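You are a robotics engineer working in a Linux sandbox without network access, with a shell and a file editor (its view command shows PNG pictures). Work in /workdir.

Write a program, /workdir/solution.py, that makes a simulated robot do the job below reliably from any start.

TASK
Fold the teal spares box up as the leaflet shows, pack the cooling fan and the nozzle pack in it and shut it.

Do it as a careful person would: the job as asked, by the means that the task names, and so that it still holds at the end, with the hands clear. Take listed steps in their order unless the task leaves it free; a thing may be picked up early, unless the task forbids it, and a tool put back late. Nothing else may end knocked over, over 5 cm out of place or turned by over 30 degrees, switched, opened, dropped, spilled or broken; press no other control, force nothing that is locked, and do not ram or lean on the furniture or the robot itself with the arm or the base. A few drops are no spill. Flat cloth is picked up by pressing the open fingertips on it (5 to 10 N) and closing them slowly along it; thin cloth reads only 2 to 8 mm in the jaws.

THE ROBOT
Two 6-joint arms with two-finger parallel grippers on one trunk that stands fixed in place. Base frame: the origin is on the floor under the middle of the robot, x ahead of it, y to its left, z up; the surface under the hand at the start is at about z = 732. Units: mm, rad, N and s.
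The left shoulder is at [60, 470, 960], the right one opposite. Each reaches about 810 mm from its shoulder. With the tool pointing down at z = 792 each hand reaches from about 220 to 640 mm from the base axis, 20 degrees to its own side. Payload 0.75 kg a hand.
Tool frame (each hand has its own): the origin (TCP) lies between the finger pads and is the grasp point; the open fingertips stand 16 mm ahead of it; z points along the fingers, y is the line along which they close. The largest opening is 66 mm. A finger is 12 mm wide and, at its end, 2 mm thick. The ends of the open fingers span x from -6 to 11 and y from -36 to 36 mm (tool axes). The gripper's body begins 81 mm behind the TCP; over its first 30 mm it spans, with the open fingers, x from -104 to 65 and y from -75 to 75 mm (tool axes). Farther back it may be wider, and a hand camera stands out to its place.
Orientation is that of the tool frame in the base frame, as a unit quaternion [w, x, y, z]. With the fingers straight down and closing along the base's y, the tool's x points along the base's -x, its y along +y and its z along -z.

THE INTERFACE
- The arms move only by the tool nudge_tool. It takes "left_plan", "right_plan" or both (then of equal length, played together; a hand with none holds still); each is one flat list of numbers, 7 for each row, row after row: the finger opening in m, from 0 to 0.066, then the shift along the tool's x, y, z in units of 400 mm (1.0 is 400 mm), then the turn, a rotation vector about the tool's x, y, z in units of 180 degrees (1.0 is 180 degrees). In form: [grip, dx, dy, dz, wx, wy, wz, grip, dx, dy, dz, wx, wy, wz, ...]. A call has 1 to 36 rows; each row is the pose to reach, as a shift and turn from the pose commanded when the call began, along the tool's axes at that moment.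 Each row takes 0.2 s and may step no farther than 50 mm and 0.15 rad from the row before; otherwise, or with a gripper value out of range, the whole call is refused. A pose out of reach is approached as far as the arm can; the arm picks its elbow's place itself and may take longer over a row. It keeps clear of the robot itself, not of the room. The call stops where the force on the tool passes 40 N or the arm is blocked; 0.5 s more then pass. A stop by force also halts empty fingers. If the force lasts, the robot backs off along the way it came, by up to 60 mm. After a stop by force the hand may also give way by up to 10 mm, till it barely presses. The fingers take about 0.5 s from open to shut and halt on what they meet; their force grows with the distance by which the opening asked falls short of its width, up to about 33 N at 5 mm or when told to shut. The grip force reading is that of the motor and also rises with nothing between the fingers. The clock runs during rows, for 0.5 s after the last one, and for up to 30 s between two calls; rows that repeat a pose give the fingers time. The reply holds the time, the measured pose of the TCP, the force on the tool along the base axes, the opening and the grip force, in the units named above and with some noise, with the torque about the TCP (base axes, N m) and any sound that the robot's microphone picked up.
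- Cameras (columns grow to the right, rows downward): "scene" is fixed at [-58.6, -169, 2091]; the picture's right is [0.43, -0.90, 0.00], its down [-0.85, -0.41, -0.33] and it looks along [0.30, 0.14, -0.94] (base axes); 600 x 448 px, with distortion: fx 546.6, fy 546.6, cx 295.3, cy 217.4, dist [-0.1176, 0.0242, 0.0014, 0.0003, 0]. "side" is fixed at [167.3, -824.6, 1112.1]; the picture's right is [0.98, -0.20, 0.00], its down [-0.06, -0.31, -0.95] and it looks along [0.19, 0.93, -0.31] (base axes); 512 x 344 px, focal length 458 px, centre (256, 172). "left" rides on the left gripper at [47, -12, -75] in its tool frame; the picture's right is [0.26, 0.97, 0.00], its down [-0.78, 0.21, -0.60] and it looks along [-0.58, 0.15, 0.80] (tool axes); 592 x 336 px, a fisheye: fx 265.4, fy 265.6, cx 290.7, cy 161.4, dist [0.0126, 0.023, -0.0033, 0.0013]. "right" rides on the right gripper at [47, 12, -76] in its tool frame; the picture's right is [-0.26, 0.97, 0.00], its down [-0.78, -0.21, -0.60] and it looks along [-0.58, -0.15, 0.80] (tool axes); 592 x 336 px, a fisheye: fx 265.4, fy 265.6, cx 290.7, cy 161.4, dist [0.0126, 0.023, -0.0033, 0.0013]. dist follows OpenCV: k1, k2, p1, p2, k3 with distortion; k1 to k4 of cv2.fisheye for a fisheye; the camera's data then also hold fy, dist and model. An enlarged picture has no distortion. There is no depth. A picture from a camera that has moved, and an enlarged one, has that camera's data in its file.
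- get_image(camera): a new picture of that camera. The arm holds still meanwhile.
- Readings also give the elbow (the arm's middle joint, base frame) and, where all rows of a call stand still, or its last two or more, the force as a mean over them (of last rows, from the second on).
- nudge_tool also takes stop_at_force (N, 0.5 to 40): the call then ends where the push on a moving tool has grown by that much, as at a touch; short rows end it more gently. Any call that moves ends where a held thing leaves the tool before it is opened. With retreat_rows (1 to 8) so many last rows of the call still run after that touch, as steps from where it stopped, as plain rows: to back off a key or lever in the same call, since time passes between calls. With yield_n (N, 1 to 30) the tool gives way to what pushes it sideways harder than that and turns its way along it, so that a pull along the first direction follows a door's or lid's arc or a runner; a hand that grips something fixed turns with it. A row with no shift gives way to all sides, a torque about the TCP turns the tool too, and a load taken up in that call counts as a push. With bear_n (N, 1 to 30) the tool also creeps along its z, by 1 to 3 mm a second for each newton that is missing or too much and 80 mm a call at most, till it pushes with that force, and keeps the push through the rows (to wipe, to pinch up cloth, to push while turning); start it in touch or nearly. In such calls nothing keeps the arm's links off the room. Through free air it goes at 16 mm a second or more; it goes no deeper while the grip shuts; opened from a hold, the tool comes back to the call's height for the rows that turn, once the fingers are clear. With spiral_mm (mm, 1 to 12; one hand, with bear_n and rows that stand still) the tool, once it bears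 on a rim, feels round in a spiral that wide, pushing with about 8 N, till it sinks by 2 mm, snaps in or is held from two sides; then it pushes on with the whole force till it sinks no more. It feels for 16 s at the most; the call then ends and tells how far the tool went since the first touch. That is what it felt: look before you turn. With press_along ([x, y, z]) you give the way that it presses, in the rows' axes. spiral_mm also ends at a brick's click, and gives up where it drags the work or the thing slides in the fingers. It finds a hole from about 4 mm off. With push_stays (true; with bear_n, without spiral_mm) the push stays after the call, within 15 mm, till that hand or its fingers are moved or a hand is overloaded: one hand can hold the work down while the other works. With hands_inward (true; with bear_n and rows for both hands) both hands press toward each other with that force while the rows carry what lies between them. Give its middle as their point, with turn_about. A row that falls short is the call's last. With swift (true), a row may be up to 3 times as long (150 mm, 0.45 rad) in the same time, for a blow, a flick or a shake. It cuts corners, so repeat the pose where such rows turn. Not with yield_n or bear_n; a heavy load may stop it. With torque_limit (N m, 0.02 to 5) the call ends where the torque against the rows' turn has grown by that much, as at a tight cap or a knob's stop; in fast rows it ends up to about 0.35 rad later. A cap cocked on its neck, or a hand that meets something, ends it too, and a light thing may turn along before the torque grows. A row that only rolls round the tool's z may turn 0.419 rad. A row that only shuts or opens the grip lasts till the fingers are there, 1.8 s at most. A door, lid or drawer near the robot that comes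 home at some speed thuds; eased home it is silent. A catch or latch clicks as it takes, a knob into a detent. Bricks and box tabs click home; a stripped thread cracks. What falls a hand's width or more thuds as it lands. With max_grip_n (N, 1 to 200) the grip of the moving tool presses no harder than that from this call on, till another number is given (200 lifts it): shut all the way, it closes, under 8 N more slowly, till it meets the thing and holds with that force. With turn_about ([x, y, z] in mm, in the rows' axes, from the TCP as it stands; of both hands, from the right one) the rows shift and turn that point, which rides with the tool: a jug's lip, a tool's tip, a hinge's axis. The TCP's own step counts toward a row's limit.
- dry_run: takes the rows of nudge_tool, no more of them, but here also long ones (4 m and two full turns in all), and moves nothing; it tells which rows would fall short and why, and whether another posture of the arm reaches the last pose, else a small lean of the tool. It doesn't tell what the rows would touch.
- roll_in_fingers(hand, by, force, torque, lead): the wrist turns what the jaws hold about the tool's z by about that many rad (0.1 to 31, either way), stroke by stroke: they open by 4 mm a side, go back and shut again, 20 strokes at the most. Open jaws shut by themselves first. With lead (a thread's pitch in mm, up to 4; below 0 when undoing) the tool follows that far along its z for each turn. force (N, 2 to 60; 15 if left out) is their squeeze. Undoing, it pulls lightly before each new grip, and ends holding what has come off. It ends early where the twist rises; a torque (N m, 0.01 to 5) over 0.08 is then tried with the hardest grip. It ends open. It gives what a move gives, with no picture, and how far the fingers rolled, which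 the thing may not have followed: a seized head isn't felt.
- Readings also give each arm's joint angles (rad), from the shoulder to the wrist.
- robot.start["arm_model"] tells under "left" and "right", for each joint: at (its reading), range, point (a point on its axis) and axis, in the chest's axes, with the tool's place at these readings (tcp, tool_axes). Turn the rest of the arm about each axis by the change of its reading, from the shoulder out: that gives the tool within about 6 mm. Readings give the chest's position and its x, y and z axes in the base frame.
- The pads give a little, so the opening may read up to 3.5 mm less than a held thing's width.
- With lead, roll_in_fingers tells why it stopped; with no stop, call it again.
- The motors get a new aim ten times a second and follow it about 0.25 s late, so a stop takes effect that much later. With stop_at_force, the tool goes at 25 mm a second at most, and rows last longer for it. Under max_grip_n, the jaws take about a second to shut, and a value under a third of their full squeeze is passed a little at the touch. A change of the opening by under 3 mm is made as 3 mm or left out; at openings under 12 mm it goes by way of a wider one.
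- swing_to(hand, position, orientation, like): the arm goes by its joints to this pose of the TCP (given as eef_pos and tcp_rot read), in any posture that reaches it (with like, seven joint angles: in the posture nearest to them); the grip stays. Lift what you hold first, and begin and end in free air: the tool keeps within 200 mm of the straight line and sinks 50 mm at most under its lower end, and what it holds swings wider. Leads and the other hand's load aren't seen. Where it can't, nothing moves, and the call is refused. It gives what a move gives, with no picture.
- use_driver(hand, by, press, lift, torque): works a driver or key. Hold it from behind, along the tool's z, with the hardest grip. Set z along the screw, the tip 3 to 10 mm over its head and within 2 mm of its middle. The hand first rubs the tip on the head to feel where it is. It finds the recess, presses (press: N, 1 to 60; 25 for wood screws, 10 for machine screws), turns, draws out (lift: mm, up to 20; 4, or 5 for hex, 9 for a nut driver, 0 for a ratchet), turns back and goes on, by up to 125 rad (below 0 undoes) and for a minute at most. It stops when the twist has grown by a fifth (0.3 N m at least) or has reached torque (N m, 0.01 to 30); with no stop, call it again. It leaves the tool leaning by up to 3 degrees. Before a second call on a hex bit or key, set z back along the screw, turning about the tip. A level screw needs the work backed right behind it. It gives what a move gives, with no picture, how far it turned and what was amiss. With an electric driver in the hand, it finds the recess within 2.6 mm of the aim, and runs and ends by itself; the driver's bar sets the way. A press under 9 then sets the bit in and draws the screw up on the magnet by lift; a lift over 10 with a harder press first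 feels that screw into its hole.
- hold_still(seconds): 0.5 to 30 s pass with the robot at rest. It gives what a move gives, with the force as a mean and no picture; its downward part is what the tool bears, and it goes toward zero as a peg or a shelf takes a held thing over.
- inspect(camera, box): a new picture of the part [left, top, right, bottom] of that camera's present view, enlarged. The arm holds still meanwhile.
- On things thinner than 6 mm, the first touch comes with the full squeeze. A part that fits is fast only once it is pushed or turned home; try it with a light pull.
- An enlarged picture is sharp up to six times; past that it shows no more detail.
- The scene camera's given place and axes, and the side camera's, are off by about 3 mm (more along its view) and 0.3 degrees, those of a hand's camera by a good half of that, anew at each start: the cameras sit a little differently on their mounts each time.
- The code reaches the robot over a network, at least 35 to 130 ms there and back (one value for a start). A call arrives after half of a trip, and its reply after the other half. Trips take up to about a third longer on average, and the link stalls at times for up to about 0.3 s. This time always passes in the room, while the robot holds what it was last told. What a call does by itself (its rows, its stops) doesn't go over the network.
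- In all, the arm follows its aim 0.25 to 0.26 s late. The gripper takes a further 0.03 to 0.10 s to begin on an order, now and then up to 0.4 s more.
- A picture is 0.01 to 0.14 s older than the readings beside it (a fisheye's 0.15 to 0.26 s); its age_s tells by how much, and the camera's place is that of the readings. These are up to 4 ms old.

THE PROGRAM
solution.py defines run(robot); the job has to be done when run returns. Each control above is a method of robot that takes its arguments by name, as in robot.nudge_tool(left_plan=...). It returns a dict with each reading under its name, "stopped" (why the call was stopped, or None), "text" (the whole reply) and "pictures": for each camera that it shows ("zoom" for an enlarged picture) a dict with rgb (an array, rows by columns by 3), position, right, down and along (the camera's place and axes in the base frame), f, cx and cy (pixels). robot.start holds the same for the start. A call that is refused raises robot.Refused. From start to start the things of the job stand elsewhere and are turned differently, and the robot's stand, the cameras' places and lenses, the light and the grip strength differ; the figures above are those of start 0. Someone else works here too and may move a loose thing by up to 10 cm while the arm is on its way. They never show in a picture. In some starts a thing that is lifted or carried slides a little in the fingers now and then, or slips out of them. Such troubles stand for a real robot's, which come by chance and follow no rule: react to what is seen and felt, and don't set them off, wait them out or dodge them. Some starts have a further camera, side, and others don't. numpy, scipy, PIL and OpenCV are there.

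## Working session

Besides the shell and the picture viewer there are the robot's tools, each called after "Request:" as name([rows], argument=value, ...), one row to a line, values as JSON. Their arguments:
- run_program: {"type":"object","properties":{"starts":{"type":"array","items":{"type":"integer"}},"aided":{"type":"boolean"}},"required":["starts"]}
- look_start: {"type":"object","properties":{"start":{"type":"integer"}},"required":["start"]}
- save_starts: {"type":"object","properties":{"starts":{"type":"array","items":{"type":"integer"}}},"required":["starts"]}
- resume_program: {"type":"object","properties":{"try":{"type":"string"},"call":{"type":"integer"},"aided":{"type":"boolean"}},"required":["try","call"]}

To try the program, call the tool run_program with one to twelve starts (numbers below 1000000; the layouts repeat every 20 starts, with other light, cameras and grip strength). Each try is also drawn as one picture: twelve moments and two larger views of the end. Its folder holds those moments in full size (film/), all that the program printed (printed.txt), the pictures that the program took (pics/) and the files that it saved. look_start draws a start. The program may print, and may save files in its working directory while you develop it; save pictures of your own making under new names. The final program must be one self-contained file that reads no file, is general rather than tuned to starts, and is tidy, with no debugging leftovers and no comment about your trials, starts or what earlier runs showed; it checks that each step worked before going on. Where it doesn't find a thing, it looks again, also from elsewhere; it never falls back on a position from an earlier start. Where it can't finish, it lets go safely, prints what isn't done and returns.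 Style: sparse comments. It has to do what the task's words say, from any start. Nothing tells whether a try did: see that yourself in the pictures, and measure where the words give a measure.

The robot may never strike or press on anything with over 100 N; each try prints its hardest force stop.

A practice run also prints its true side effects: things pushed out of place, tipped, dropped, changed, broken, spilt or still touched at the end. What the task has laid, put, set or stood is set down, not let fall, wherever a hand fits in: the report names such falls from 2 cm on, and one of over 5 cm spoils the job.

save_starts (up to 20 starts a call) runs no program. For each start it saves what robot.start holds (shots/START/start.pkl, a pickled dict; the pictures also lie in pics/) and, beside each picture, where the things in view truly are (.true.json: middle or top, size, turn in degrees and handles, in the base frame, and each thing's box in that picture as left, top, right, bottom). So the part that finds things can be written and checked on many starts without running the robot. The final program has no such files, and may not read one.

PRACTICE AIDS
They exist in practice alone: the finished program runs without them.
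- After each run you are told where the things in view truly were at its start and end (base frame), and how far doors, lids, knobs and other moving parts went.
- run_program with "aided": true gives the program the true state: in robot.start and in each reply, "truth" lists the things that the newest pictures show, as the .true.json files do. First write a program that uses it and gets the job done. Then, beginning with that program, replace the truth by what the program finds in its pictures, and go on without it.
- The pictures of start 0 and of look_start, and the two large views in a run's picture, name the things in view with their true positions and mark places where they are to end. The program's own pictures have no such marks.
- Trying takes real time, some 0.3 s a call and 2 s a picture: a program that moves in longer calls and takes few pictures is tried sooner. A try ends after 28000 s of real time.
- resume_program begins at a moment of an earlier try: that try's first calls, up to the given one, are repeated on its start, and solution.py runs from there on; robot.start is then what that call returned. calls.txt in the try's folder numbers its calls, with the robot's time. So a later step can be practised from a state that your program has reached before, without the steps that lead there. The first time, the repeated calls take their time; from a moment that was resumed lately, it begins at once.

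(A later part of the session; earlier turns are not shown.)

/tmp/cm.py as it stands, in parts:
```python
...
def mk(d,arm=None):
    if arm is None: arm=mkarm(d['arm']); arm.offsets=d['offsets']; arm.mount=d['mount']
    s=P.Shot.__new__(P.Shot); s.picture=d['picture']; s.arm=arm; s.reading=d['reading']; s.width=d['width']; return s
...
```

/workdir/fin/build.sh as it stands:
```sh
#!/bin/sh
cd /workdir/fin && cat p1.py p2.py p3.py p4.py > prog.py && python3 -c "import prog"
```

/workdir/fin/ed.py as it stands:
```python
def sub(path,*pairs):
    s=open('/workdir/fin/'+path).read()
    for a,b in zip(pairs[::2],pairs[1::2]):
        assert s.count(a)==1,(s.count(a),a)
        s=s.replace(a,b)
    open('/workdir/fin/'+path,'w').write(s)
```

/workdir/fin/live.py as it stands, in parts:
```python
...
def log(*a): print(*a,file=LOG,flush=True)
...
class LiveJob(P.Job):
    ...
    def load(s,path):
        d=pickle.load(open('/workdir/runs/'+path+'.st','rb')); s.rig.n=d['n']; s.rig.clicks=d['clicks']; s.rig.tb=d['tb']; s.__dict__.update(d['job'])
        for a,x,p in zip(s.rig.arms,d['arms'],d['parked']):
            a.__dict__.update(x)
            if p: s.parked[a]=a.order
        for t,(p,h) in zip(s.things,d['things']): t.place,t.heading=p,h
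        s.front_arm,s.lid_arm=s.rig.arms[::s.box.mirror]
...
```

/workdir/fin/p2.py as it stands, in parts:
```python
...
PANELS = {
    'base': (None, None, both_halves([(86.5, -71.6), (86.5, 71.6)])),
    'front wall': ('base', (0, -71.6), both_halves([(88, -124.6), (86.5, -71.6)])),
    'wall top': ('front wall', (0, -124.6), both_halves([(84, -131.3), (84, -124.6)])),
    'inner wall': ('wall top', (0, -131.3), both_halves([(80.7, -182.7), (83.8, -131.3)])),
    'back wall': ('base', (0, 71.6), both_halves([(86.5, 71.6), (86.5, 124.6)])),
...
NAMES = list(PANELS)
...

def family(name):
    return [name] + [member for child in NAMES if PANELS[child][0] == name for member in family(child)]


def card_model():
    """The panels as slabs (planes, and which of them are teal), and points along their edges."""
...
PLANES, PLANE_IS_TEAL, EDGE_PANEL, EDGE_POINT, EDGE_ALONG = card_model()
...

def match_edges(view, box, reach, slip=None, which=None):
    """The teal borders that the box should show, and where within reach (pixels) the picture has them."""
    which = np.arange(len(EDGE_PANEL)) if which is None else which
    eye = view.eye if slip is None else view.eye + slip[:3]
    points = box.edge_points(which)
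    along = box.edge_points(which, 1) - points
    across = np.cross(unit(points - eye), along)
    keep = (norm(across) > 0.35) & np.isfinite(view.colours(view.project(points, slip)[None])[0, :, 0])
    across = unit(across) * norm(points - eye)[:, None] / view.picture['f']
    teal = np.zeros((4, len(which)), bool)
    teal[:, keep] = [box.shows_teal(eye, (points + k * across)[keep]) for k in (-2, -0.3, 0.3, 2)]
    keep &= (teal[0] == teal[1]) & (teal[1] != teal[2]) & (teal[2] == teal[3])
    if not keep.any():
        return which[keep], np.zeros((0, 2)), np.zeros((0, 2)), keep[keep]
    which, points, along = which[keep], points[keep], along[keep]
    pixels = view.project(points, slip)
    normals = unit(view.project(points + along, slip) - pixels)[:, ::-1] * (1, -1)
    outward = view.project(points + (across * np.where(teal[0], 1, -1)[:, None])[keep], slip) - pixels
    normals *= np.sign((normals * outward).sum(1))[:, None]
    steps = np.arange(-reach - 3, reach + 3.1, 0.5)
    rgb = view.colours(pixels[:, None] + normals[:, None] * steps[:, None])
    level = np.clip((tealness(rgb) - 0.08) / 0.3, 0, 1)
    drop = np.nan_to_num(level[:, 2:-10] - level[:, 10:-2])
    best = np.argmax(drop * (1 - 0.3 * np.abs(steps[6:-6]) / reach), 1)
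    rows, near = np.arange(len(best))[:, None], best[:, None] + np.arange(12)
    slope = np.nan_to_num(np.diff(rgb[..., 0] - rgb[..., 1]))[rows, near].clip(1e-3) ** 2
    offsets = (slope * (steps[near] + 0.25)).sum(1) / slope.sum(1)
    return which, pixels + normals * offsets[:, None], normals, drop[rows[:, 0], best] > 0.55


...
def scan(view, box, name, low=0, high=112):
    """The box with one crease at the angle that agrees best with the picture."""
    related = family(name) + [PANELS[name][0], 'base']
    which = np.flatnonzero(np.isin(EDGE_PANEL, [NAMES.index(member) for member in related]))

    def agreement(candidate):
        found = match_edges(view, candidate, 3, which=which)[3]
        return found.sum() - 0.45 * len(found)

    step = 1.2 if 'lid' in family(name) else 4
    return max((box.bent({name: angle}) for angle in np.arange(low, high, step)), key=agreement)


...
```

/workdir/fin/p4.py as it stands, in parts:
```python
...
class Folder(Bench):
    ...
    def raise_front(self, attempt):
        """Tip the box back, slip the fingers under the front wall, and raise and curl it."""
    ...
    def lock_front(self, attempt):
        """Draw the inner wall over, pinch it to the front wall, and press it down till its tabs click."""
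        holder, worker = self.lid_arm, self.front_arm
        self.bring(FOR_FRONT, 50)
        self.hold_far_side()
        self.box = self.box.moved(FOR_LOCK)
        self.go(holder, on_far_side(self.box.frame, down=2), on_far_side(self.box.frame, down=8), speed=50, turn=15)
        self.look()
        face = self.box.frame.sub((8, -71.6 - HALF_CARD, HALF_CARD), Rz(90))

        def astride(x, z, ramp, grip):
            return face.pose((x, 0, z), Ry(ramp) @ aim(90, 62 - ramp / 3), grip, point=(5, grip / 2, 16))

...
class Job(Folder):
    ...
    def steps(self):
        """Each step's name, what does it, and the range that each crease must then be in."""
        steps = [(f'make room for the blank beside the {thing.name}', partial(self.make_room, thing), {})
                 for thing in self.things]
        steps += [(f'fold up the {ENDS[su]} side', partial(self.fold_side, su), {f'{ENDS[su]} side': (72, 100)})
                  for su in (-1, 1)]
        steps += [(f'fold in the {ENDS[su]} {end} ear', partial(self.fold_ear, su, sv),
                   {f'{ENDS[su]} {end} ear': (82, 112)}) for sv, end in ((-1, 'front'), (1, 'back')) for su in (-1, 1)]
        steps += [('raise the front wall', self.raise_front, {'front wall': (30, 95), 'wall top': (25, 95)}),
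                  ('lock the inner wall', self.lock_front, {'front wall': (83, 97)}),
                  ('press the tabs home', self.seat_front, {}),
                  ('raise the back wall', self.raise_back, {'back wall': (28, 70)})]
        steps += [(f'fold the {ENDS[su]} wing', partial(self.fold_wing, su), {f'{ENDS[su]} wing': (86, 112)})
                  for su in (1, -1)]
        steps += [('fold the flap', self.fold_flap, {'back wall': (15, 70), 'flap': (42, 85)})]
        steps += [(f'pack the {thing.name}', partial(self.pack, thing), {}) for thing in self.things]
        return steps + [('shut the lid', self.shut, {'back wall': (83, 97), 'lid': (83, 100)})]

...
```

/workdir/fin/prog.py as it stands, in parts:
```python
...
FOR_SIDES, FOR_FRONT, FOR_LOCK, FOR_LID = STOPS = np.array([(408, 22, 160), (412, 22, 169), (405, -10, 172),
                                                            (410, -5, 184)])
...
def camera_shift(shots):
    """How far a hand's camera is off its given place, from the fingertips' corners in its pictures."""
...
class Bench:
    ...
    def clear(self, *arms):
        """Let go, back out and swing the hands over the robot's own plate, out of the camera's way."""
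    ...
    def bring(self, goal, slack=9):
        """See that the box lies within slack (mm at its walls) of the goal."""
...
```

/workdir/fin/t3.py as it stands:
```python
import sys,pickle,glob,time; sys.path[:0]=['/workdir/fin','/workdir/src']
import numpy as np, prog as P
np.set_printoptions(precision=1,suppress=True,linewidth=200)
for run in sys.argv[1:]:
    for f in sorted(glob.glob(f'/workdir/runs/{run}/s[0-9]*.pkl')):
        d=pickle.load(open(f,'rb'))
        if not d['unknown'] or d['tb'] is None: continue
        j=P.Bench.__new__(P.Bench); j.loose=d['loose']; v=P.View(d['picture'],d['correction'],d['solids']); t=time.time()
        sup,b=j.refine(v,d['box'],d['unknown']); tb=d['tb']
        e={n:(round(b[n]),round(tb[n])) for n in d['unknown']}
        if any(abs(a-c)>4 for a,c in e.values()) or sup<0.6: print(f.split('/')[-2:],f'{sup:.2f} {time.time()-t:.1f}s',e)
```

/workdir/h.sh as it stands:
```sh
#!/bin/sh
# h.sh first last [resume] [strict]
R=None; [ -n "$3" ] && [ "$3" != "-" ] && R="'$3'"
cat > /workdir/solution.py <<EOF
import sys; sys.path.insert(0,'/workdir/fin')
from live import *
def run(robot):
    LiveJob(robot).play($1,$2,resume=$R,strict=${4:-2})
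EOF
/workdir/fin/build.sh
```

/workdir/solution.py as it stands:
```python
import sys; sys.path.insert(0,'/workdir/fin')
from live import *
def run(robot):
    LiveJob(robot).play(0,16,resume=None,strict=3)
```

View /workdir/v/a.png

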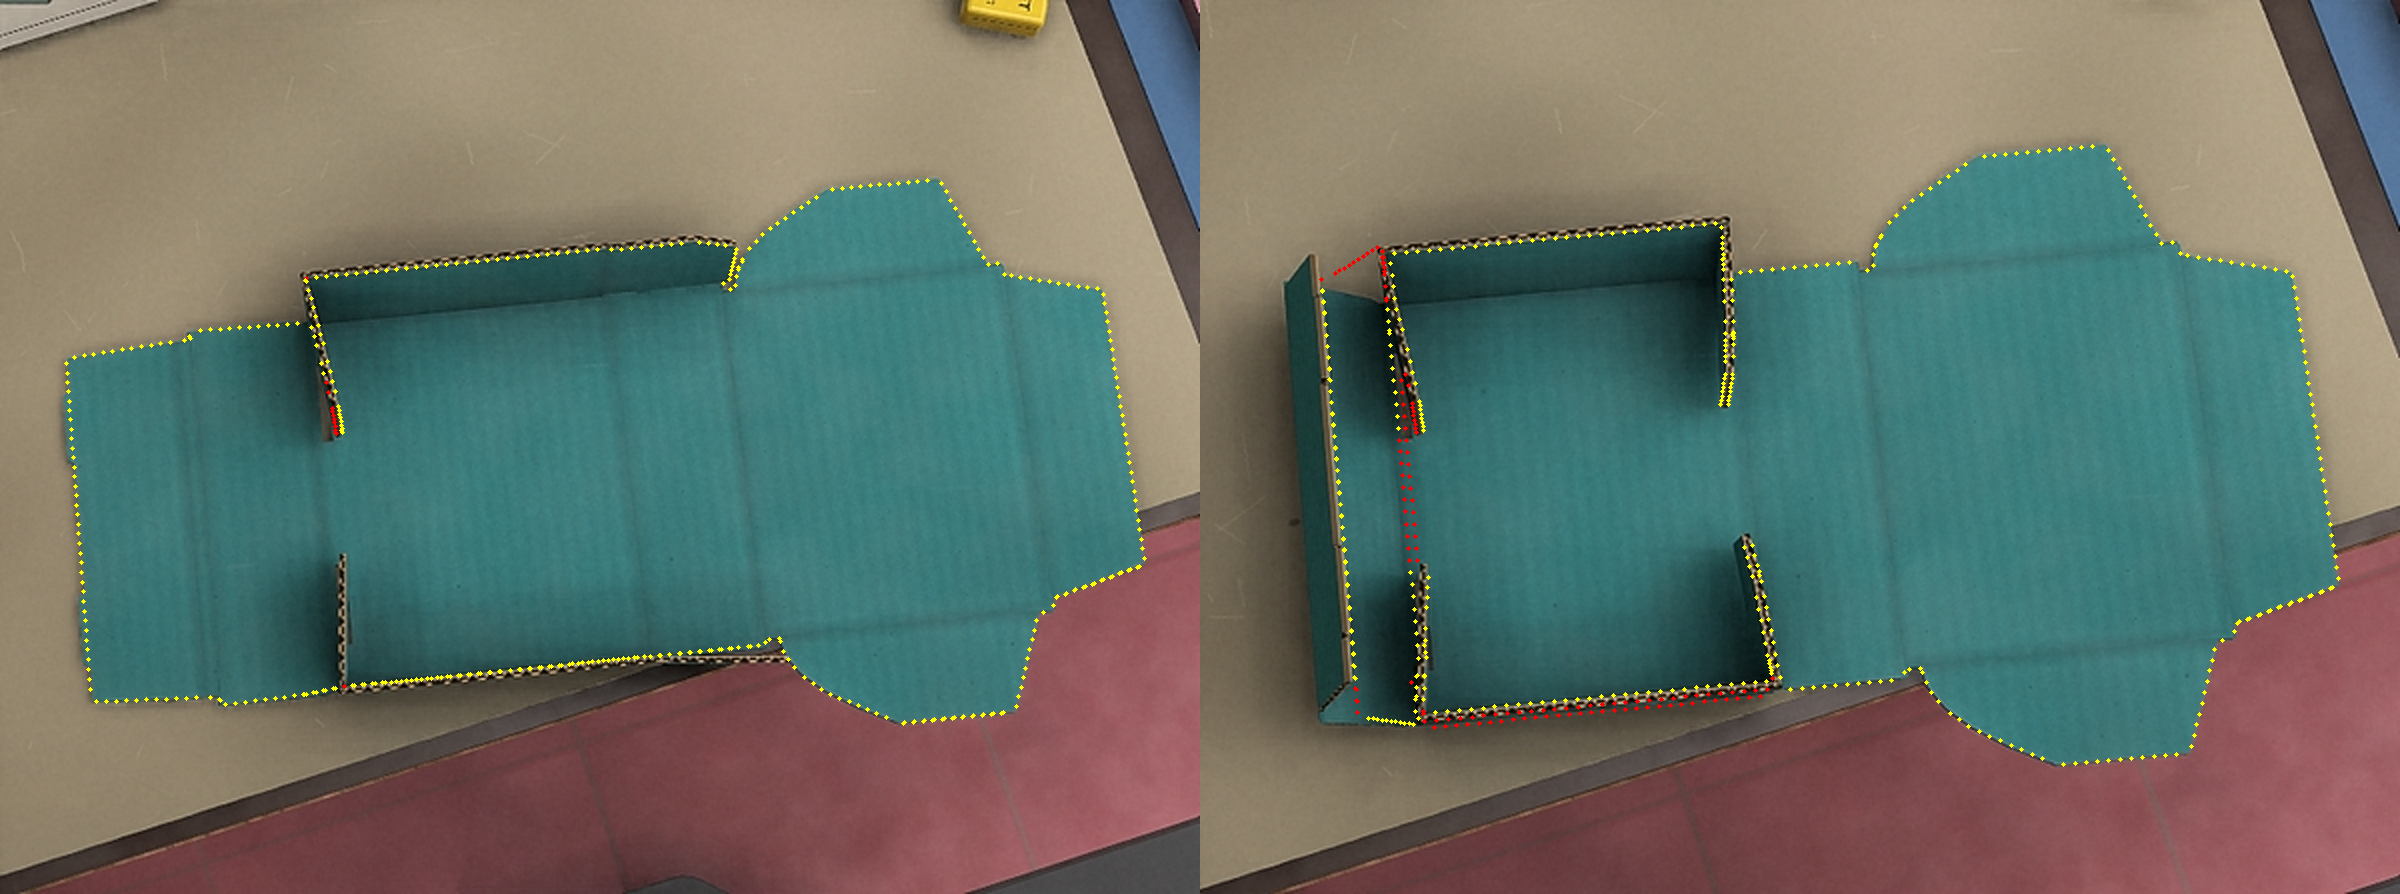

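```bash
cd /workdir/fin && python3 - <<'EOF'
from ed import sub
sub('p2.py','''    related = family(name) + [PANELS[name][0], 'base']
    which = np.flatnonzero(np.isin(EDGE_PANEL, [NAMES.index(member) for member in related]))

    def agreement(candidate):
        found = match_edges(view, candidate, 3, which=which)[3]
''','''    def agreement(candidate):
        found = match_edges(view, candidate, 3)[3]
''',"step = 1.2 if 'lid' in family(name) else 4","step = 1.2 if name in ('back wall', 'lid') else 4",
'''def family(name):
    return [name] + [member for child in NAMES if PANELS[child][0] == name for member in family(child)]


''','',
'''def match_edges(view, box, reach, slip=None, which=None):''','''def match_edges(view, box, reach, slip=None):''',
'''    which = np.arange(len(EDGE_PANEL)) if which is None else which
''','''    which = np.arange(len(EDGE_PANEL))
''')
sub('p4.py',"self.raise_front, {'front wall': (30, 95), 'wall top': (25, 95)})","self.raise_front, {'front wall': (30, 95)})",
'''        self.bring(FOR_FRONT, 50)
''','''        if self.box['wall top'] < 25:
            self.raise_front(attempt)
            self.clear()
        self.bring(FOR_FRONT, 50)
''')
EOF
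./build.sh; python3 t3.py 052_start0 052_start2 052_start10 052_start14 044_start6; timeout 500 python3 dryrun.py 6 2>&1 | cut -c1-200
```

```text
['052_start2', 's267.pkl'] 0.75 1.5s {'front wall': (54, 49)}
['052_start14', 's199.pkl'] 0.92 1.3s {'front wall': (59, 49)}
== start 6 [406.7 111.5 146.1]
carry nozzle pack [ 479. -149.  732.] [ 520. -370.  732.]
TIGHT fold_side:951/press:866 {'box': '6 r-1-far back ear'}
TIGHT carry_out:1422/fold_side:978 {'box': '6 r-1-far back ear'}
TIGHT carry_out:1422/fold_side:983 {'box': '6 r-1-far back ear'}
TIGHT carry_out:1426/clear:738 {'box': '6 r-1-far back ear'}
TIGHT bring:922/drag:883 {'q5': '9 '}
TIGHT bring:922/drag:886 {'q5': '11 '}
TIGHT carry_out:1422/fold_ear:1019 {'box': '6 r1-far front ear'}
TIGHT carry_out:1422/fold_ear:1019 {'box': '4 r-1-near front ear'}
TIGHT carry_out:1422/fold_ear:1021 {'box': '5 r-1-near front ear'}
TIGHT carry_out:1422/fold_ear:1019 {'box': '4 r-1-far back ear'}
TIGHT carry_out:1422/fold_ear:1021 {'box': '5 r-1-far back ear'}
TIGHT carry_out:1422/fold_ear:1019 {'box': '6 r1-near back ear'}
TIGHT carry_out:1422/lock_front:1108 {'box': '1 r1-inner wall'}
TIGHT carry_out:1422/lock_front:1109 {'box': '-11 r1-inner wall'}
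TIGHT carry_out:1422/lock_front:1110 {'box': '-11 bar-inner wall'}
TIGHT carry_out:1422/lock_front:1111 {'box': '-11 bar-inner wall'}
TIGHT carry_out:1422/lock_front:1112 {'box': '-9 bar-inner wall'}
TIGHT carry_out:1422/lock_front:1113 {'box': '-9 bar-inner wall'}
TIGHT carry_out:1422/lock_front:1114 {'box': '-9 bar-inner wall'}
TIGHT carry_out:1422/lock_front:1115 {'box': '4 r1-inner wall'}
TIGHT lock_front:1121/press_tabs_home:1072 {'hands': '11 blk-bar'}
TIGHT lock_front:1121/press_tabs_home:1074 {'hands': '11 blk-bar'}
TIGHT lock_front:1121/press_tabs_home:1077 {'box': '5 r-1-wall top', 'hands': '14 blk-bar'}
TIGHT lock_front:1121/press_tabs_home:1082 {'box': '5 r-1-wall top', 'hands': '12 blk-bar'}
TIGHT carry_out:1422/lock_front:1123 {'box': '6 r-1-inner wall'}
TIGHT raise_back:1159/take_card:870 {'box': '1 r-1-wall top'}
TIGHT carry_out:1422/raise_back:1160 {'box': '1 r-1-wall top'}
TIGHT carry_out:1422/raise_back:1168 {'box': '1 r-1-wall top'}
TIGHT carry_out:1426/clear:738 {'box': '4 r-1-inner wall'}
TIGHT carry_out:1422/fold_wing:1212 {'box': '4 r-1-flap'}
TIGHT carry_out:1422/fold_wing:1214 {'box': '3 r-1-flap'}
TIGHT carry_out:1422/fold_wing:1216 {'box': '5 r-1-flap'}
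TIGHT carry_out:1422/fold_wing:1211 {'leaf': '7 blk'}
TIGHT carry_out:1422/fold_wing:1212 {'box': '4 r-1-flap'}
TIGHT carry_out:1422/fold_wing:1214 {'box': '3 r-1-flap'}
TIGHT carry_out:1422/fold_wing:1216 {'box': '5 r-1-flap'}
carry cooling fan [409. 360. 732.] [431.4   4.5 735. ]
TIGHT pack:1394/carry:1357 {'box': '5 r1-wall top'}
carry nozzle pack [ 520. -370.  732.] [373.1 -22.6 735. ]
TIGHT carry_out:1422/shut:1263 {'box': '4 r-1-flap'}
TIGHT carry_out:1422/shut:1265 {'box': '-11 bar-flap'}
TIGHT carry_out:1422/shut:1266 {'box': '5 bar-flap'}
TIGHT carry_out:1422/shut:1283 {'box': '6 r1-lid'}
The box is folded, packed and shut.
time 715.0000000000013 calls 266 looks 65
```

```bash
cd /workdir && wc -l fin/p?.py && cat > /tmp/t5.py <<'EOF'
from cm import *
for run in ['052_start0','052_start2','052_start10','052_start14','044_start6']:
    fs=sorted(glob.glob(f'/workdir/runs/{run}/h0[0-3]*.pkl'))[:12]; D=[pickle.load(open(f,'rb')) for f in fs]
    for name in ('left','right'): print(run,name,P.camera_shift([mk(d) for d in D if d['arm']==name]),[l.strip() for l in open(f'/workdir/runs/{run}/log.txt') if l.startswith('CAL '+name)])
EOF
cd /tmp && python3 t5.py; cd /workdir && ./h.sh 0 17 - 3; cat solution.py; df -h /workdir | tail -1; du -sh runs
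```

```text
  372 fin/p1.py
  284 fin/p2.py
  272 fin/p3.py
  532 fin/p4.py
 1460 total
052_start0 left [-0.5  3.6  0.8] ['CAL left [ 1.2  0.3 -0.4 -2.5 -1.  -0.1] [-0.5  3.9  0.2  0.  -0.   0. ]']
052_start0 right [ 1.8  1.3 -0.4] ['CAL right [-1.  -0.3  0.2  1.6  0.8 -2.8] [ 2.2  1.1 -0.6 -0.1 -0.3 -0. ]']
052_start2 left [ 1.8  0.7 -2.5] ['CAL left [ 1.1 -0.3  0.4 -0.9 -1.8 -1.9] [ 1.   0.1 -2.5 -0.1 -0.1  0. ]']
052_start2 right [-0.8  1.4  1.8] ['CAL right [-0.1  0.1 -0.1 -1.1  1.8 -0.9] [-0.6  1.4 -0.  -0.1 -0.2 -0. ]']
052_start10 left [0.3 2.2 2.4] ['CAL left [-0.1  0.3 -0.6  0.4  0.6 -0.4] [0.6 0.8 0.4 0.  0.  0. ]']
052_start10 right [-6.3  0.   4.1] ['CAL right [ 0.6  0.8 -0.9 -2.5  0.9  0.6] [-5.3 -0.3  2.  -0.1 -0.1  0. ]']
052_start14 left [ 1.4 -1.1  0.5] ['CAL left [ 0.8  0.7 -0.7 -3.6  0.9  0.4] [ 1.4 -0.3 -0.7 -0.  -0.  -0. ]']
052_start14 right [0.4 0.2 0.1] ['CAL right [-0.6 -0.2 -0.3  2.8 -0.3  1.3] [ 0.2  0.7 -0.1  0.  -0.2  0. ]']
044_start6 left [-0.1 -1.9  1.5] ['CAL left [ 0.9 -0.1  0.5 -1.9 -1.3  1.2] [ 1.5 -0.6  0.1 -0.  -0.  -0. ]']
044_start6 right [-0.2 -1.9  1.2] ['CAL right [-0.9  0.4 -0.6  1.   1.7 -0.9] [ 0.6 -0.8 -0.4 -0.   0.  -0. ]']
import sys; sys.path.insert(0,'/workdir/fin')
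from live import *
def run(robot):
    LiveJob(robot).play(0,17,resume=None,strict=3)
/dev/vda        252G  2.7G   79G   4% /
1.3G	runs
```

Request:
run_program(starts=[0,2,10,14], aided=true)

```text
start 0: the program ran to its end; ended at 957 s after 425 calls; force stops 2, the hardest at 46 N; side effects: none; picture: runs/053_start0/film.png
truly, at the start (base frame, mm): teal spares box middle [380.0, 132.0, 733.0], turned -21.0 degrees; cooling fan middle [591.0, 404.0, 742.0], turned -98.0 degrees; teal spares box inside top [380.0, 134.0, 735.0], turned -21.0 degrees; nozzle pack middle [360.0, -297.0, 741.0], turned -132.0 degrees; teal spares box lid flap middle [478.0, 394.0, 733.0], turned to 0.0 degrees (shut 90.0, open 0.0); teal spares box lid middle [447.0, 311.0, 733.0], turned to 0.0 degrees (shut 90.0, open 0.0); teal spares box left lid wing middle [353.0, 350.0, 733.0], turned to 0.0 degrees (shut 90.0, open 0.0); teal spares box right lid wing middle [544.0, 278.0, 733.0], turned to 0.0 degrees (shut 90.0, open 0.0); teal spares box back wall middle [414.0, 224.0, 733.0], turned to -0.0 degrees (shut 90.0, open 0.0); teal spares box left back ear middle [308.0, 263.0, 733.0], turned to 0.0 degrees (shut 90.0, open 0.0); teal spares box inner wall middle [324.0, -15.0, 733.0], turned to -0.0 degrees (shut 90.0, open 0.0); teal spares box right back ear middle [520.0, 184.0, 733.0], turned to 0.0 degrees (shut 90.0, open 0.0); teal spares box wall top middle [334.0, 12.0, 733.0], turned to -0.0 degrees (shut 90.0, open 0.0); teal spares box front wall middle [345.0, 40.0, 733.0], turned to -0.0 degrees (shut 90.0, open 0.0); teal spares box left front ear middle [239.0, 81.0, 733.0], turned to -0.0 degrees (shut 90.0, open 0.0); teal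 spares box right front ear middle [451.0, 1.0, 733.0], turned to -0.0 degrees (shut 90.0, open 0.0)
truly, at the end (base frame, mm): teal spares box middle [425.0, -17.0, 733.0], turned -10.0 degrees; cooling fan middle [389.0, 3.0, 745.0], turned -105.0 degrees; teal spares box inside top [425.0, -16.0, 735.0], turned -10.0 degrees; nozzle pack middle [442.0, -28.0, 744.0], turned 172.0 degrees; teal spares box left front ear middle [357.0, -75.0, 760.0], turned to 89.6 degrees (shut 90.0, open 0.0); teal spares box left side middle [340.0, -2.0, 760.0], turned to 89.7 degrees (shut 90.0, open 0.0); teal spares box left lid wing middle [346.0, 0.0, 767.0], turned to 92.9 degrees (shut 90.0, open 0.0); teal spares box left back ear middle [381.0, 60.0, 760.0], turned to 89.6 degrees (shut 90.0, open 0.0); teal spares box wall top middle [413.0, -85.0, 786.0], turned to 93.5 degrees (shut 90.0, open 0.0); teal spares box front wall middle [412.0, -88.0, 760.0], turned to 89.5 degrees (shut 90.0, open 0.0); teal spares box lid flap middle [414.0, -77.0, 766.0], turned to 87.1 degrees (shut 90.0, open 0.0); teal spares box inner wall middle [414.0, -81.0, 760.0], turned to 86.4 degrees (shut 90.0, open 0.0); stepper driver middle [390.0, -405.0, 752.0], turned -90.0 degrees; teal spares box lid middle [426.0, -10.0, 787.0], turned to 91.9 degrees (shut 90.0, open 0.0)
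truly, parts that move: teal spares box lid flap turns from 90 (shut) to 0 (open) degrees: 0 at the start, -10.8 to 116.6 on the way, 87.1 at the end; teal spares box lid turns from 90 (shut) to 0 (open) degrees: 0 at the start, -1 to 95.1 on the way, 91.9 at the end; teal spares box left lid wing turns from 90 (shut) to 0 (open) degrees: 0 at the start, -0.3 to 157.5 on the way, 92.9 at the end; teal spares box right lid wing turns from 90 (shut) to 0 (open) degrees: 0 at the start, 0 to 157.1 on the way, 92.6 at the end; teal spares box back wall turns from 90 (shut) to 0 (open) degrees: -0 at the start, -1.3 to 90.7 on the way, 87.6 at the end; teal spares box left back ear turns from 90 (shut) to 0 (open) degrees: 0 at the start, -12.5 to 163.1 on the way, 89.6 at the end; teal spares box inner wall turns from 90 (shut) to 0 (open) degrees: -0 at the start, -0 to 115.2 on the way, 86.4 at the end; teal spares box right back ear turns from 90 (shut) to 0 (open) degrees: 0 at the start, -6 to 161.1 on the way, 90 at the end
Could not pack the nozzle pack: the nozzle pack is not in the grip.
Could not shut the lid: the lid is at 102 degrees.
Could not shut the lid: stopped in row 5 (right hand): the force on the tool passed its limit at 46 N (the readings are from after the stop); the commanded pose is now the measured one, the lid is at 102 degrees.
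Could not shut the lid: stopped in row 5 (right hand): the force on the tool passed its limit at 44 N (the readings are from after the stop); the commanded pose is now the measured one, the lid is at 102 degrees.
GAVE UP at 17 strict

start 2: the program ran to its end; ended at 906 s after 425 calls; force stops 1, the hardest at 45 N; side effects: none; picture: runs/053_start2/film.png
truly, at the start (base frame, mm): teal spares box middle [429.0, 132.0, 733.0], turned -169.0 degrees; cooling fan middle [371.0, 354.0, 742.0], turned -167.0 degrees; teal spares box inside top [429.0, 131.0, 735.0], turned -169.0 degrees; nozzle pack middle [579.0, -296.0, 741.0], turned 151.0 degrees; teal spares box inner wall middle [399.0, 287.0, 733.0], turned to -0.0 degrees (shut 90.0, open 0.0); teal spares box wall top middle [404.0, 258.0, 733.0], turned to -0.0 degrees (shut 90.0, open 0.0); teal spares box front wall middle [410.0, 229.0, 733.0], turned to -0.0 degrees (shut 90.0, open 0.0); teal spares box right front ear middle [299.0, 207.0, 733.0], turned to -0.0 degrees (shut 90.0, open 0.0); teal spares box left front ear middle [521.0, 250.0, 733.0], turned to -0.0 degrees (shut 90.0, open 0.0); teal spares box right lid wing middle [366.0, -78.0, 733.0], turned to 0.0 degrees (shut 90.0, open 0.0); teal spares box right side middle [317.0, 111.0, 733.0], turned to -0.0 degrees (shut 90.0, open 0.0); teal spares box right back ear middle [336.0, 15.0, 733.0], turned to 0.0 degrees (shut 90.0, open 0.0); teal spares box lid middle [465.0, -55.0, 733.0], turned to 0.0 degrees (shut 90.0, open 0.0); teal spares box lid flap middle [482.0, -142.0, 733.0], turned to 0.0 degrees (shut 90.0, open 0.0); teal spares box left side middle [540.0, 154.0, 733.0], turned to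 -0.0 degrees (shut 90.0, open 0.0); teal spares box back wall middle [447.0, 36.0, 733.0], turned to -0.0 degrees (shut 90.0, open 0.0)
truly, at the end (base frame, mm): teal spares box middle [421.0, 20.0, 733.0], turned -170.0 degrees; cooling fan middle [457.0, -21.0, 745.0], turned -169.0 degrees; teal spares box inside top [421.0, 18.0, 735.0], turned -170.0 degrees; nozzle pack middle [383.0, -3.0, 744.0], turned -174.0 degrees; teal spares box right front ear middle [353.0, 78.0, 760.0], turned to 89.6 degrees (shut 90.0, open 0.0); teal spares box right back ear middle [376.0, -57.0, 760.0], turned to 89.8 degrees (shut 90.0, open 0.0); teal spares box right side middle [336.0, 5.0, 760.0], turned to 90.1 degrees (shut 90.0, open 0.0); teal spares box right lid wing middle [340.0, 2.0, 765.0], turned to 88.9 degrees (shut 90.0, open 0.0); teal spares box wall top middle [409.0, 87.0, 786.0], turned to 92.2 degrees (shut 90.0, open 0.0); teal spares box front wall middle [409.0, 91.0, 760.0], turned to 89.5 degrees (shut 90.0, open 0.0); teal spares box inner wall middle [410.0, 84.0, 760.0], turned to 87.0 degrees (shut 90.0, open 0.0); teal spares box lid flap middle [411.0, 79.0, 762.0], turned to 86.5 degrees (shut 90.0, open 0.0); teal spares box back wall middle [433.0, -52.0, 760.0], turned to 87.7 degrees (shut 90.0, open 0.0); teal spares box lid middle [422.0, 13.0, 785.0], turned to 93.2 degrees (shut 90.0, open 0.0)
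truly, parts that move: teal spares box inner wall turns from 90 (shut) to 0 (open) degrees: -0 at the start, -0 to 112.7 on the way, 87 at the end; teal spares box wall top turns from 90 (shut) to 0 (open) degrees: -0 at the start, -0 to 93.6 on the way, 92.2 at the end; teal spares box front wall turns from 90 (shut) to 0 (open) degrees: -0 at the start, -0.1 to 91.3 on the way, 89.5 at the end; teal spares box right front ear turns from 90 (shut) to 0 (open) degrees: -0 at the start, -13.5 to 162.4 on the way, 89.6 at the end; teal spares box left front ear turns from 90 (shut) to 0 (open) degrees: -0 at the start, -7.1 to 162.6 on the way, 89.9 at the end; teal spares box right lid wing turns from 90 (shut) to 0 (open) degrees: 0 at the start, -0.1 to 150.6 on the way, 88.9 at the end; teal spares box right side turns from 90 (shut) to 0 (open) degrees: -0 at the start, -0.3 to 141.2 on the way, 90.1 at the end; teal spares box right back ear turns from 90 (shut) to 0 (open) degrees: 0 at the start, -13.5 to 161.4 on the way, 89.8 at the end
Could not pack the cooling fan: the cooling fan is not in the grip.
Could not pack the nozzle pack: the nozzle pack is not in the grip.
Could not shut the lid: the lid is at 104 degrees.
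done up to 17 real 1489

start 10: the program ran to its end; ended at 788 s after 353 calls; force stops 0; side effects: none; picture: runs/053_start10/film.png
truly, at the start (base frame, mm): teal spares box middle [396.0, 102.0, 733.0], turned -172.0 degrees; cooling fan middle [367.0, 375.0, 742.0], turned -71.0 degrees; teal spares box inside top [396.0, 101.0, 735.0], turned -172.0 degrees; nozzle pack middle [433.0, -303.0, 741.0], turned 179.0 degrees; teal spares box right lid wing middle [323.0, -105.0, 733.0], turned to 0.0 degrees (shut 90.0, open 0.0); teal spares box lid middle [424.0, -87.0, 733.0], turned to -0.0 degrees (shut 90.0, open 0.0); teal spares box right back ear middle [298.0, -11.0, 733.0], turned to 0.0 degrees (shut 90.0, open 0.0); teal spares box back wall middle [410.0, 5.0, 733.0], turned to -0.0 degrees (shut 90.0, open 0.0); teal spares box lid flap middle [436.0, -175.0, 733.0], turned to 0.0 degrees (shut 90.0, open 0.0); teal spares box left lid wing middle [525.0, -76.0, 733.0], turned to 0.0 degrees (shut 90.0, open 0.0); teal spares box right side middle [284.0, 86.0, 733.0], turned to -0.0 degrees (shut 90.0, open 0.0); teal spares box wall top middle [378.0, 229.0, 733.0], turned to -0.0 degrees (shut 90.0, open 0.0); teal spares box inner wall middle [374.0, 258.0, 733.0], turned to -0.0 degrees (shut 90.0, open 0.0); teal spares box front wall middle [382.0, 200.0, 733.0], turned to -0.0 degrees (shut 90.0, open 0.0); teal spares box left back ear middle [522.0, 22.0, 733.0], turned to 0.0 degrees (shut 90.0, open 0.0); teal spares box right front ear middle [270.0, 183.0, 733.0], turned to -0.0 degrees (shut 90.0, open 0.0)
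truly, at the end (base frame, mm): teal spares box middle [407.0, -1.0, 733.0], turned -175.0 degrees; cooling fan middle [365.0, 366.0, 742.0], turned -70.0 degrees; teal spares box inside top [407.0, -3.0, 735.0], turned -175.0 degrees; nozzle pack middle [602.0, -267.0, 741.0], turned 179.0 degrees; teal spares box right lid wing middle [340.0, -173.0, 815.0], turned to 89.2 degrees (shut 90.0, open 0.0); teal spares box lid flap middle [428.0, -230.0, 854.0], turned to 56.3 degrees (shut 90.0, open 0.0); teal spares box right front ear middle [344.0, 62.0, 760.0], turned to 89.6 degrees (shut 90.0, open 0.0); teal spares box right back ear middle [356.0, -72.0, 760.0], turned to 94.2 degrees (shut 90.0, open 0.0); teal spares box right side middle [321.0, -9.0, 760.0], turned to 89.3 degrees (shut 90.0, open 0.0); teal spares box lid middle [423.0, -174.0, 796.0], turned to 0.2 degrees (shut 90.0, open 0.0); teal spares box wall top middle [401.0, 67.0, 787.0], turned to 86.0 degrees (shut 90.0, open 0.0); teal spares box front wall middle [401.0, 71.0, 760.0], turned to 89.5 degrees (shut 90.0, open 0.0); teal spares box inner wall middle [401.0, 64.0, 761.0], turned to 93.2 degrees (shut 90.0, open 0.0); teal spares box back wall middle [415.0, -95.0, 748.0], turned to 31.7 degrees (shut 90.0, open 0.0)
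truly, parts that move: teal spares box right lid wing turns from 90 (shut) to 0 (open) degrees: 0 at the start, 0 to 150.3 on the way, 89.2 at the end; teal spares box lid turns from 90 (shut) to 0 (open) degrees: -0 at the start, -3.2 to 12 on the way, 0.2 at the end; teal spares box right back ear turns from 90 (shut) to 0 (open) degrees: 0 at the start, -9 to 160.5 on the way, 94.2 at the end; teal spares box back wall turns from 90 (shut) to 0 (open) degrees: -0 at the start, -2.3 to 90.6 on the way, 31.7 at the end; teal spares box lid flap turns from 90 (shut) to 0 (open) degrees: 0 at the start, -10.6 to 97.2 on the way, 56.3 at the end; teal spares box left lid wing turns from 90 (shut) to 0 (open) degrees: 0 at the start, 0 to 156.9 on the way, 93.1 at the end; teal spares box right side turns from 90 (shut) to 0 (open) degrees: -0 at the start, -0 to 139 on the way, 89.3 at the end; teal spares box wall top turns from 90 (shut) to 0 (open) degrees: -0 at the start, -0 to 88.4 on the way, 86 at the end
Could not pack the cooling fan: the cooling fan is not in the grip.
Could not pack the cooling fan: the cooling fan is not in the grip.
Could not pack the cooling fan: the cooling fan is not in the grip.
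GAVE UP at 15 strict

start 14: the program ran to its end; ended at 820 s after 379 calls; force stops 0; side effects: none; picture: runs/053_start14/film.png
truly, at the start (base frame, mm): teal spares box middle [457.0, 20.0, 733.0], turned -176.0 degrees; cooling fan middle [682.0, 379.0, 742.0], turned 87.0 degrees; teal spares box inside top [457.0, 18.0, 735.0], turned -176.0 degrees; nozzle pack middle [530.0, -344.0, 741.0], turned -165.0 degrees; teal spares box right lid wing middle [371.0, -182.0, 733.0], turned to 0.0 degrees (shut 90.0, open 0.0); teal spares box right back ear middle [352.0, -86.0, 733.0], turned to 0.0 degrees (shut 90.0, open 0.0); teal spares box wall top middle [448.0, 148.0, 733.0], turned to -0.0 degrees (shut 90.0, open 0.0); teal spares box inner wall middle [445.0, 177.0, 733.0], turned to -0.0 degrees (shut 90.0, open 0.0); teal spares box front wall middle [450.0, 118.0, 733.0], turned to -0.0 degrees (shut 90.0, open 0.0); teal spares box lid middle [472.0, -171.0, 733.0], turned to -0.0 degrees (shut 90.0, open 0.0); teal spares box right front ear middle [337.0, 108.0, 733.0], turned to -0.0 degrees (shut 90.0, open 0.0); teal spares box back wall middle [465.0, -78.0, 733.0], turned to -0.0 degrees (shut 90.0, open 0.0); teal spares box lid flap middle [479.0, -259.0, 733.0], turned to 0.0 degrees (shut 90.0, open 0.0); teal spares box right side middle [344.0, 11.0, 733.0], turned to -0.0 degrees (shut 90.0, open 0.0); teal spares box left front ear middle [563.0, 126.0, 733.0], turned to -0.0 degrees (shut 90.0, open 0.0); teal spares box left lid wing middle [574.0, -166.0, 733.0], turned to 0.0 degrees (shut 90.0, open 0.0)
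truly, at the end (base frame, mm): teal spares box middle [405.0, 11.0, 733.0], turned -173.0 degrees; cooling fan middle [426.0, 18.0, 745.0], turned 88.0 degrees; teal spares box inside top [406.0, 9.0, 735.0], turned -173.0 degrees; nozzle pack middle [367.0, -6.0, 744.0], turned 177.0 degrees; teal spares box right front ear middle [341.0, 72.0, 760.0], turned to 89.6 degrees (shut 90.0, open 0.0); teal spares box right back ear middle [356.0, -64.0, 760.0], turned to 89.5 degrees (shut 90.0, open 0.0); teal spares box right side middle [319.0, 1.0, 760.0], turned to 89.8 degrees (shut 90.0, open 0.0); teal spares box right lid wing middle [324.0, -4.0, 763.0], turned to 89.2 degrees (shut 90.0, open 0.0); teal spares box wall top middle [398.0, 79.0, 787.0], turned to 87.5 degrees (shut 90.0, open 0.0); teal spares box front wall middle [397.0, 82.0, 760.0], turned to 89.5 degrees (shut 90.0, open 0.0); teal spares box inner wall middle [398.0, 75.0, 761.0], turned to 91.9 degrees (shut 90.0, open 0.0); teal spares box lid flap middle [399.0, 70.0, 758.0], turned to 84.5 degrees (shut 90.0, open 0.0); teal spares box back wall middle [414.0, -62.0, 760.0], turned to 87.8 degrees (shut 90.0, open 0.0); teal spares box lid middle [406.0, 4.0, 783.0], turned to 95.0 degrees (shut 90.0, open 0.0)
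truly, parts that move: teal spares box right lid wing turns from 90 (shut) to 0 (open) degrees: 0 at the start, -0.1 to 150.7 on the way, 89.2 at the end; teal spares box right back ear turns from 90 (shut) to 0 (open) degrees: 0 at the start, -11.4 to 163.3 on the way, 89.5 at the end; teal spares box wall top turns from 90 (shut) to 0 (open) degrees: -0 at the start, -0 to 89.1 on the way, 87.5 at the end; teal spares box inner wall turns from 90 (shut) to 0 (open) degrees: -0 at the start, -0 to 115.5 on the way, 91.9 at the end; teal spares box front wall turns from 90 (shut) to 0 (open) degrees: -0 at the start, -0.1 to 91.4 on the way, 89.5 at the end; teal spares box lid turns from 90 (shut) to 0 (open) degrees: -0 at the start, -2.2 to 95.1 on the way, 95 at the end; teal spares box right front ear turns from 90 (shut) to 0 (open) degrees: -0 at the start, -11.4 to 162.6 on the way, 89.6 at the end; teal spares box back wall turns from 90 (shut) to 0 (open) degrees: -0 at the start, -1.2 to 90.7 on the way, 87.8 at the end
done up to 17 real 1359
```

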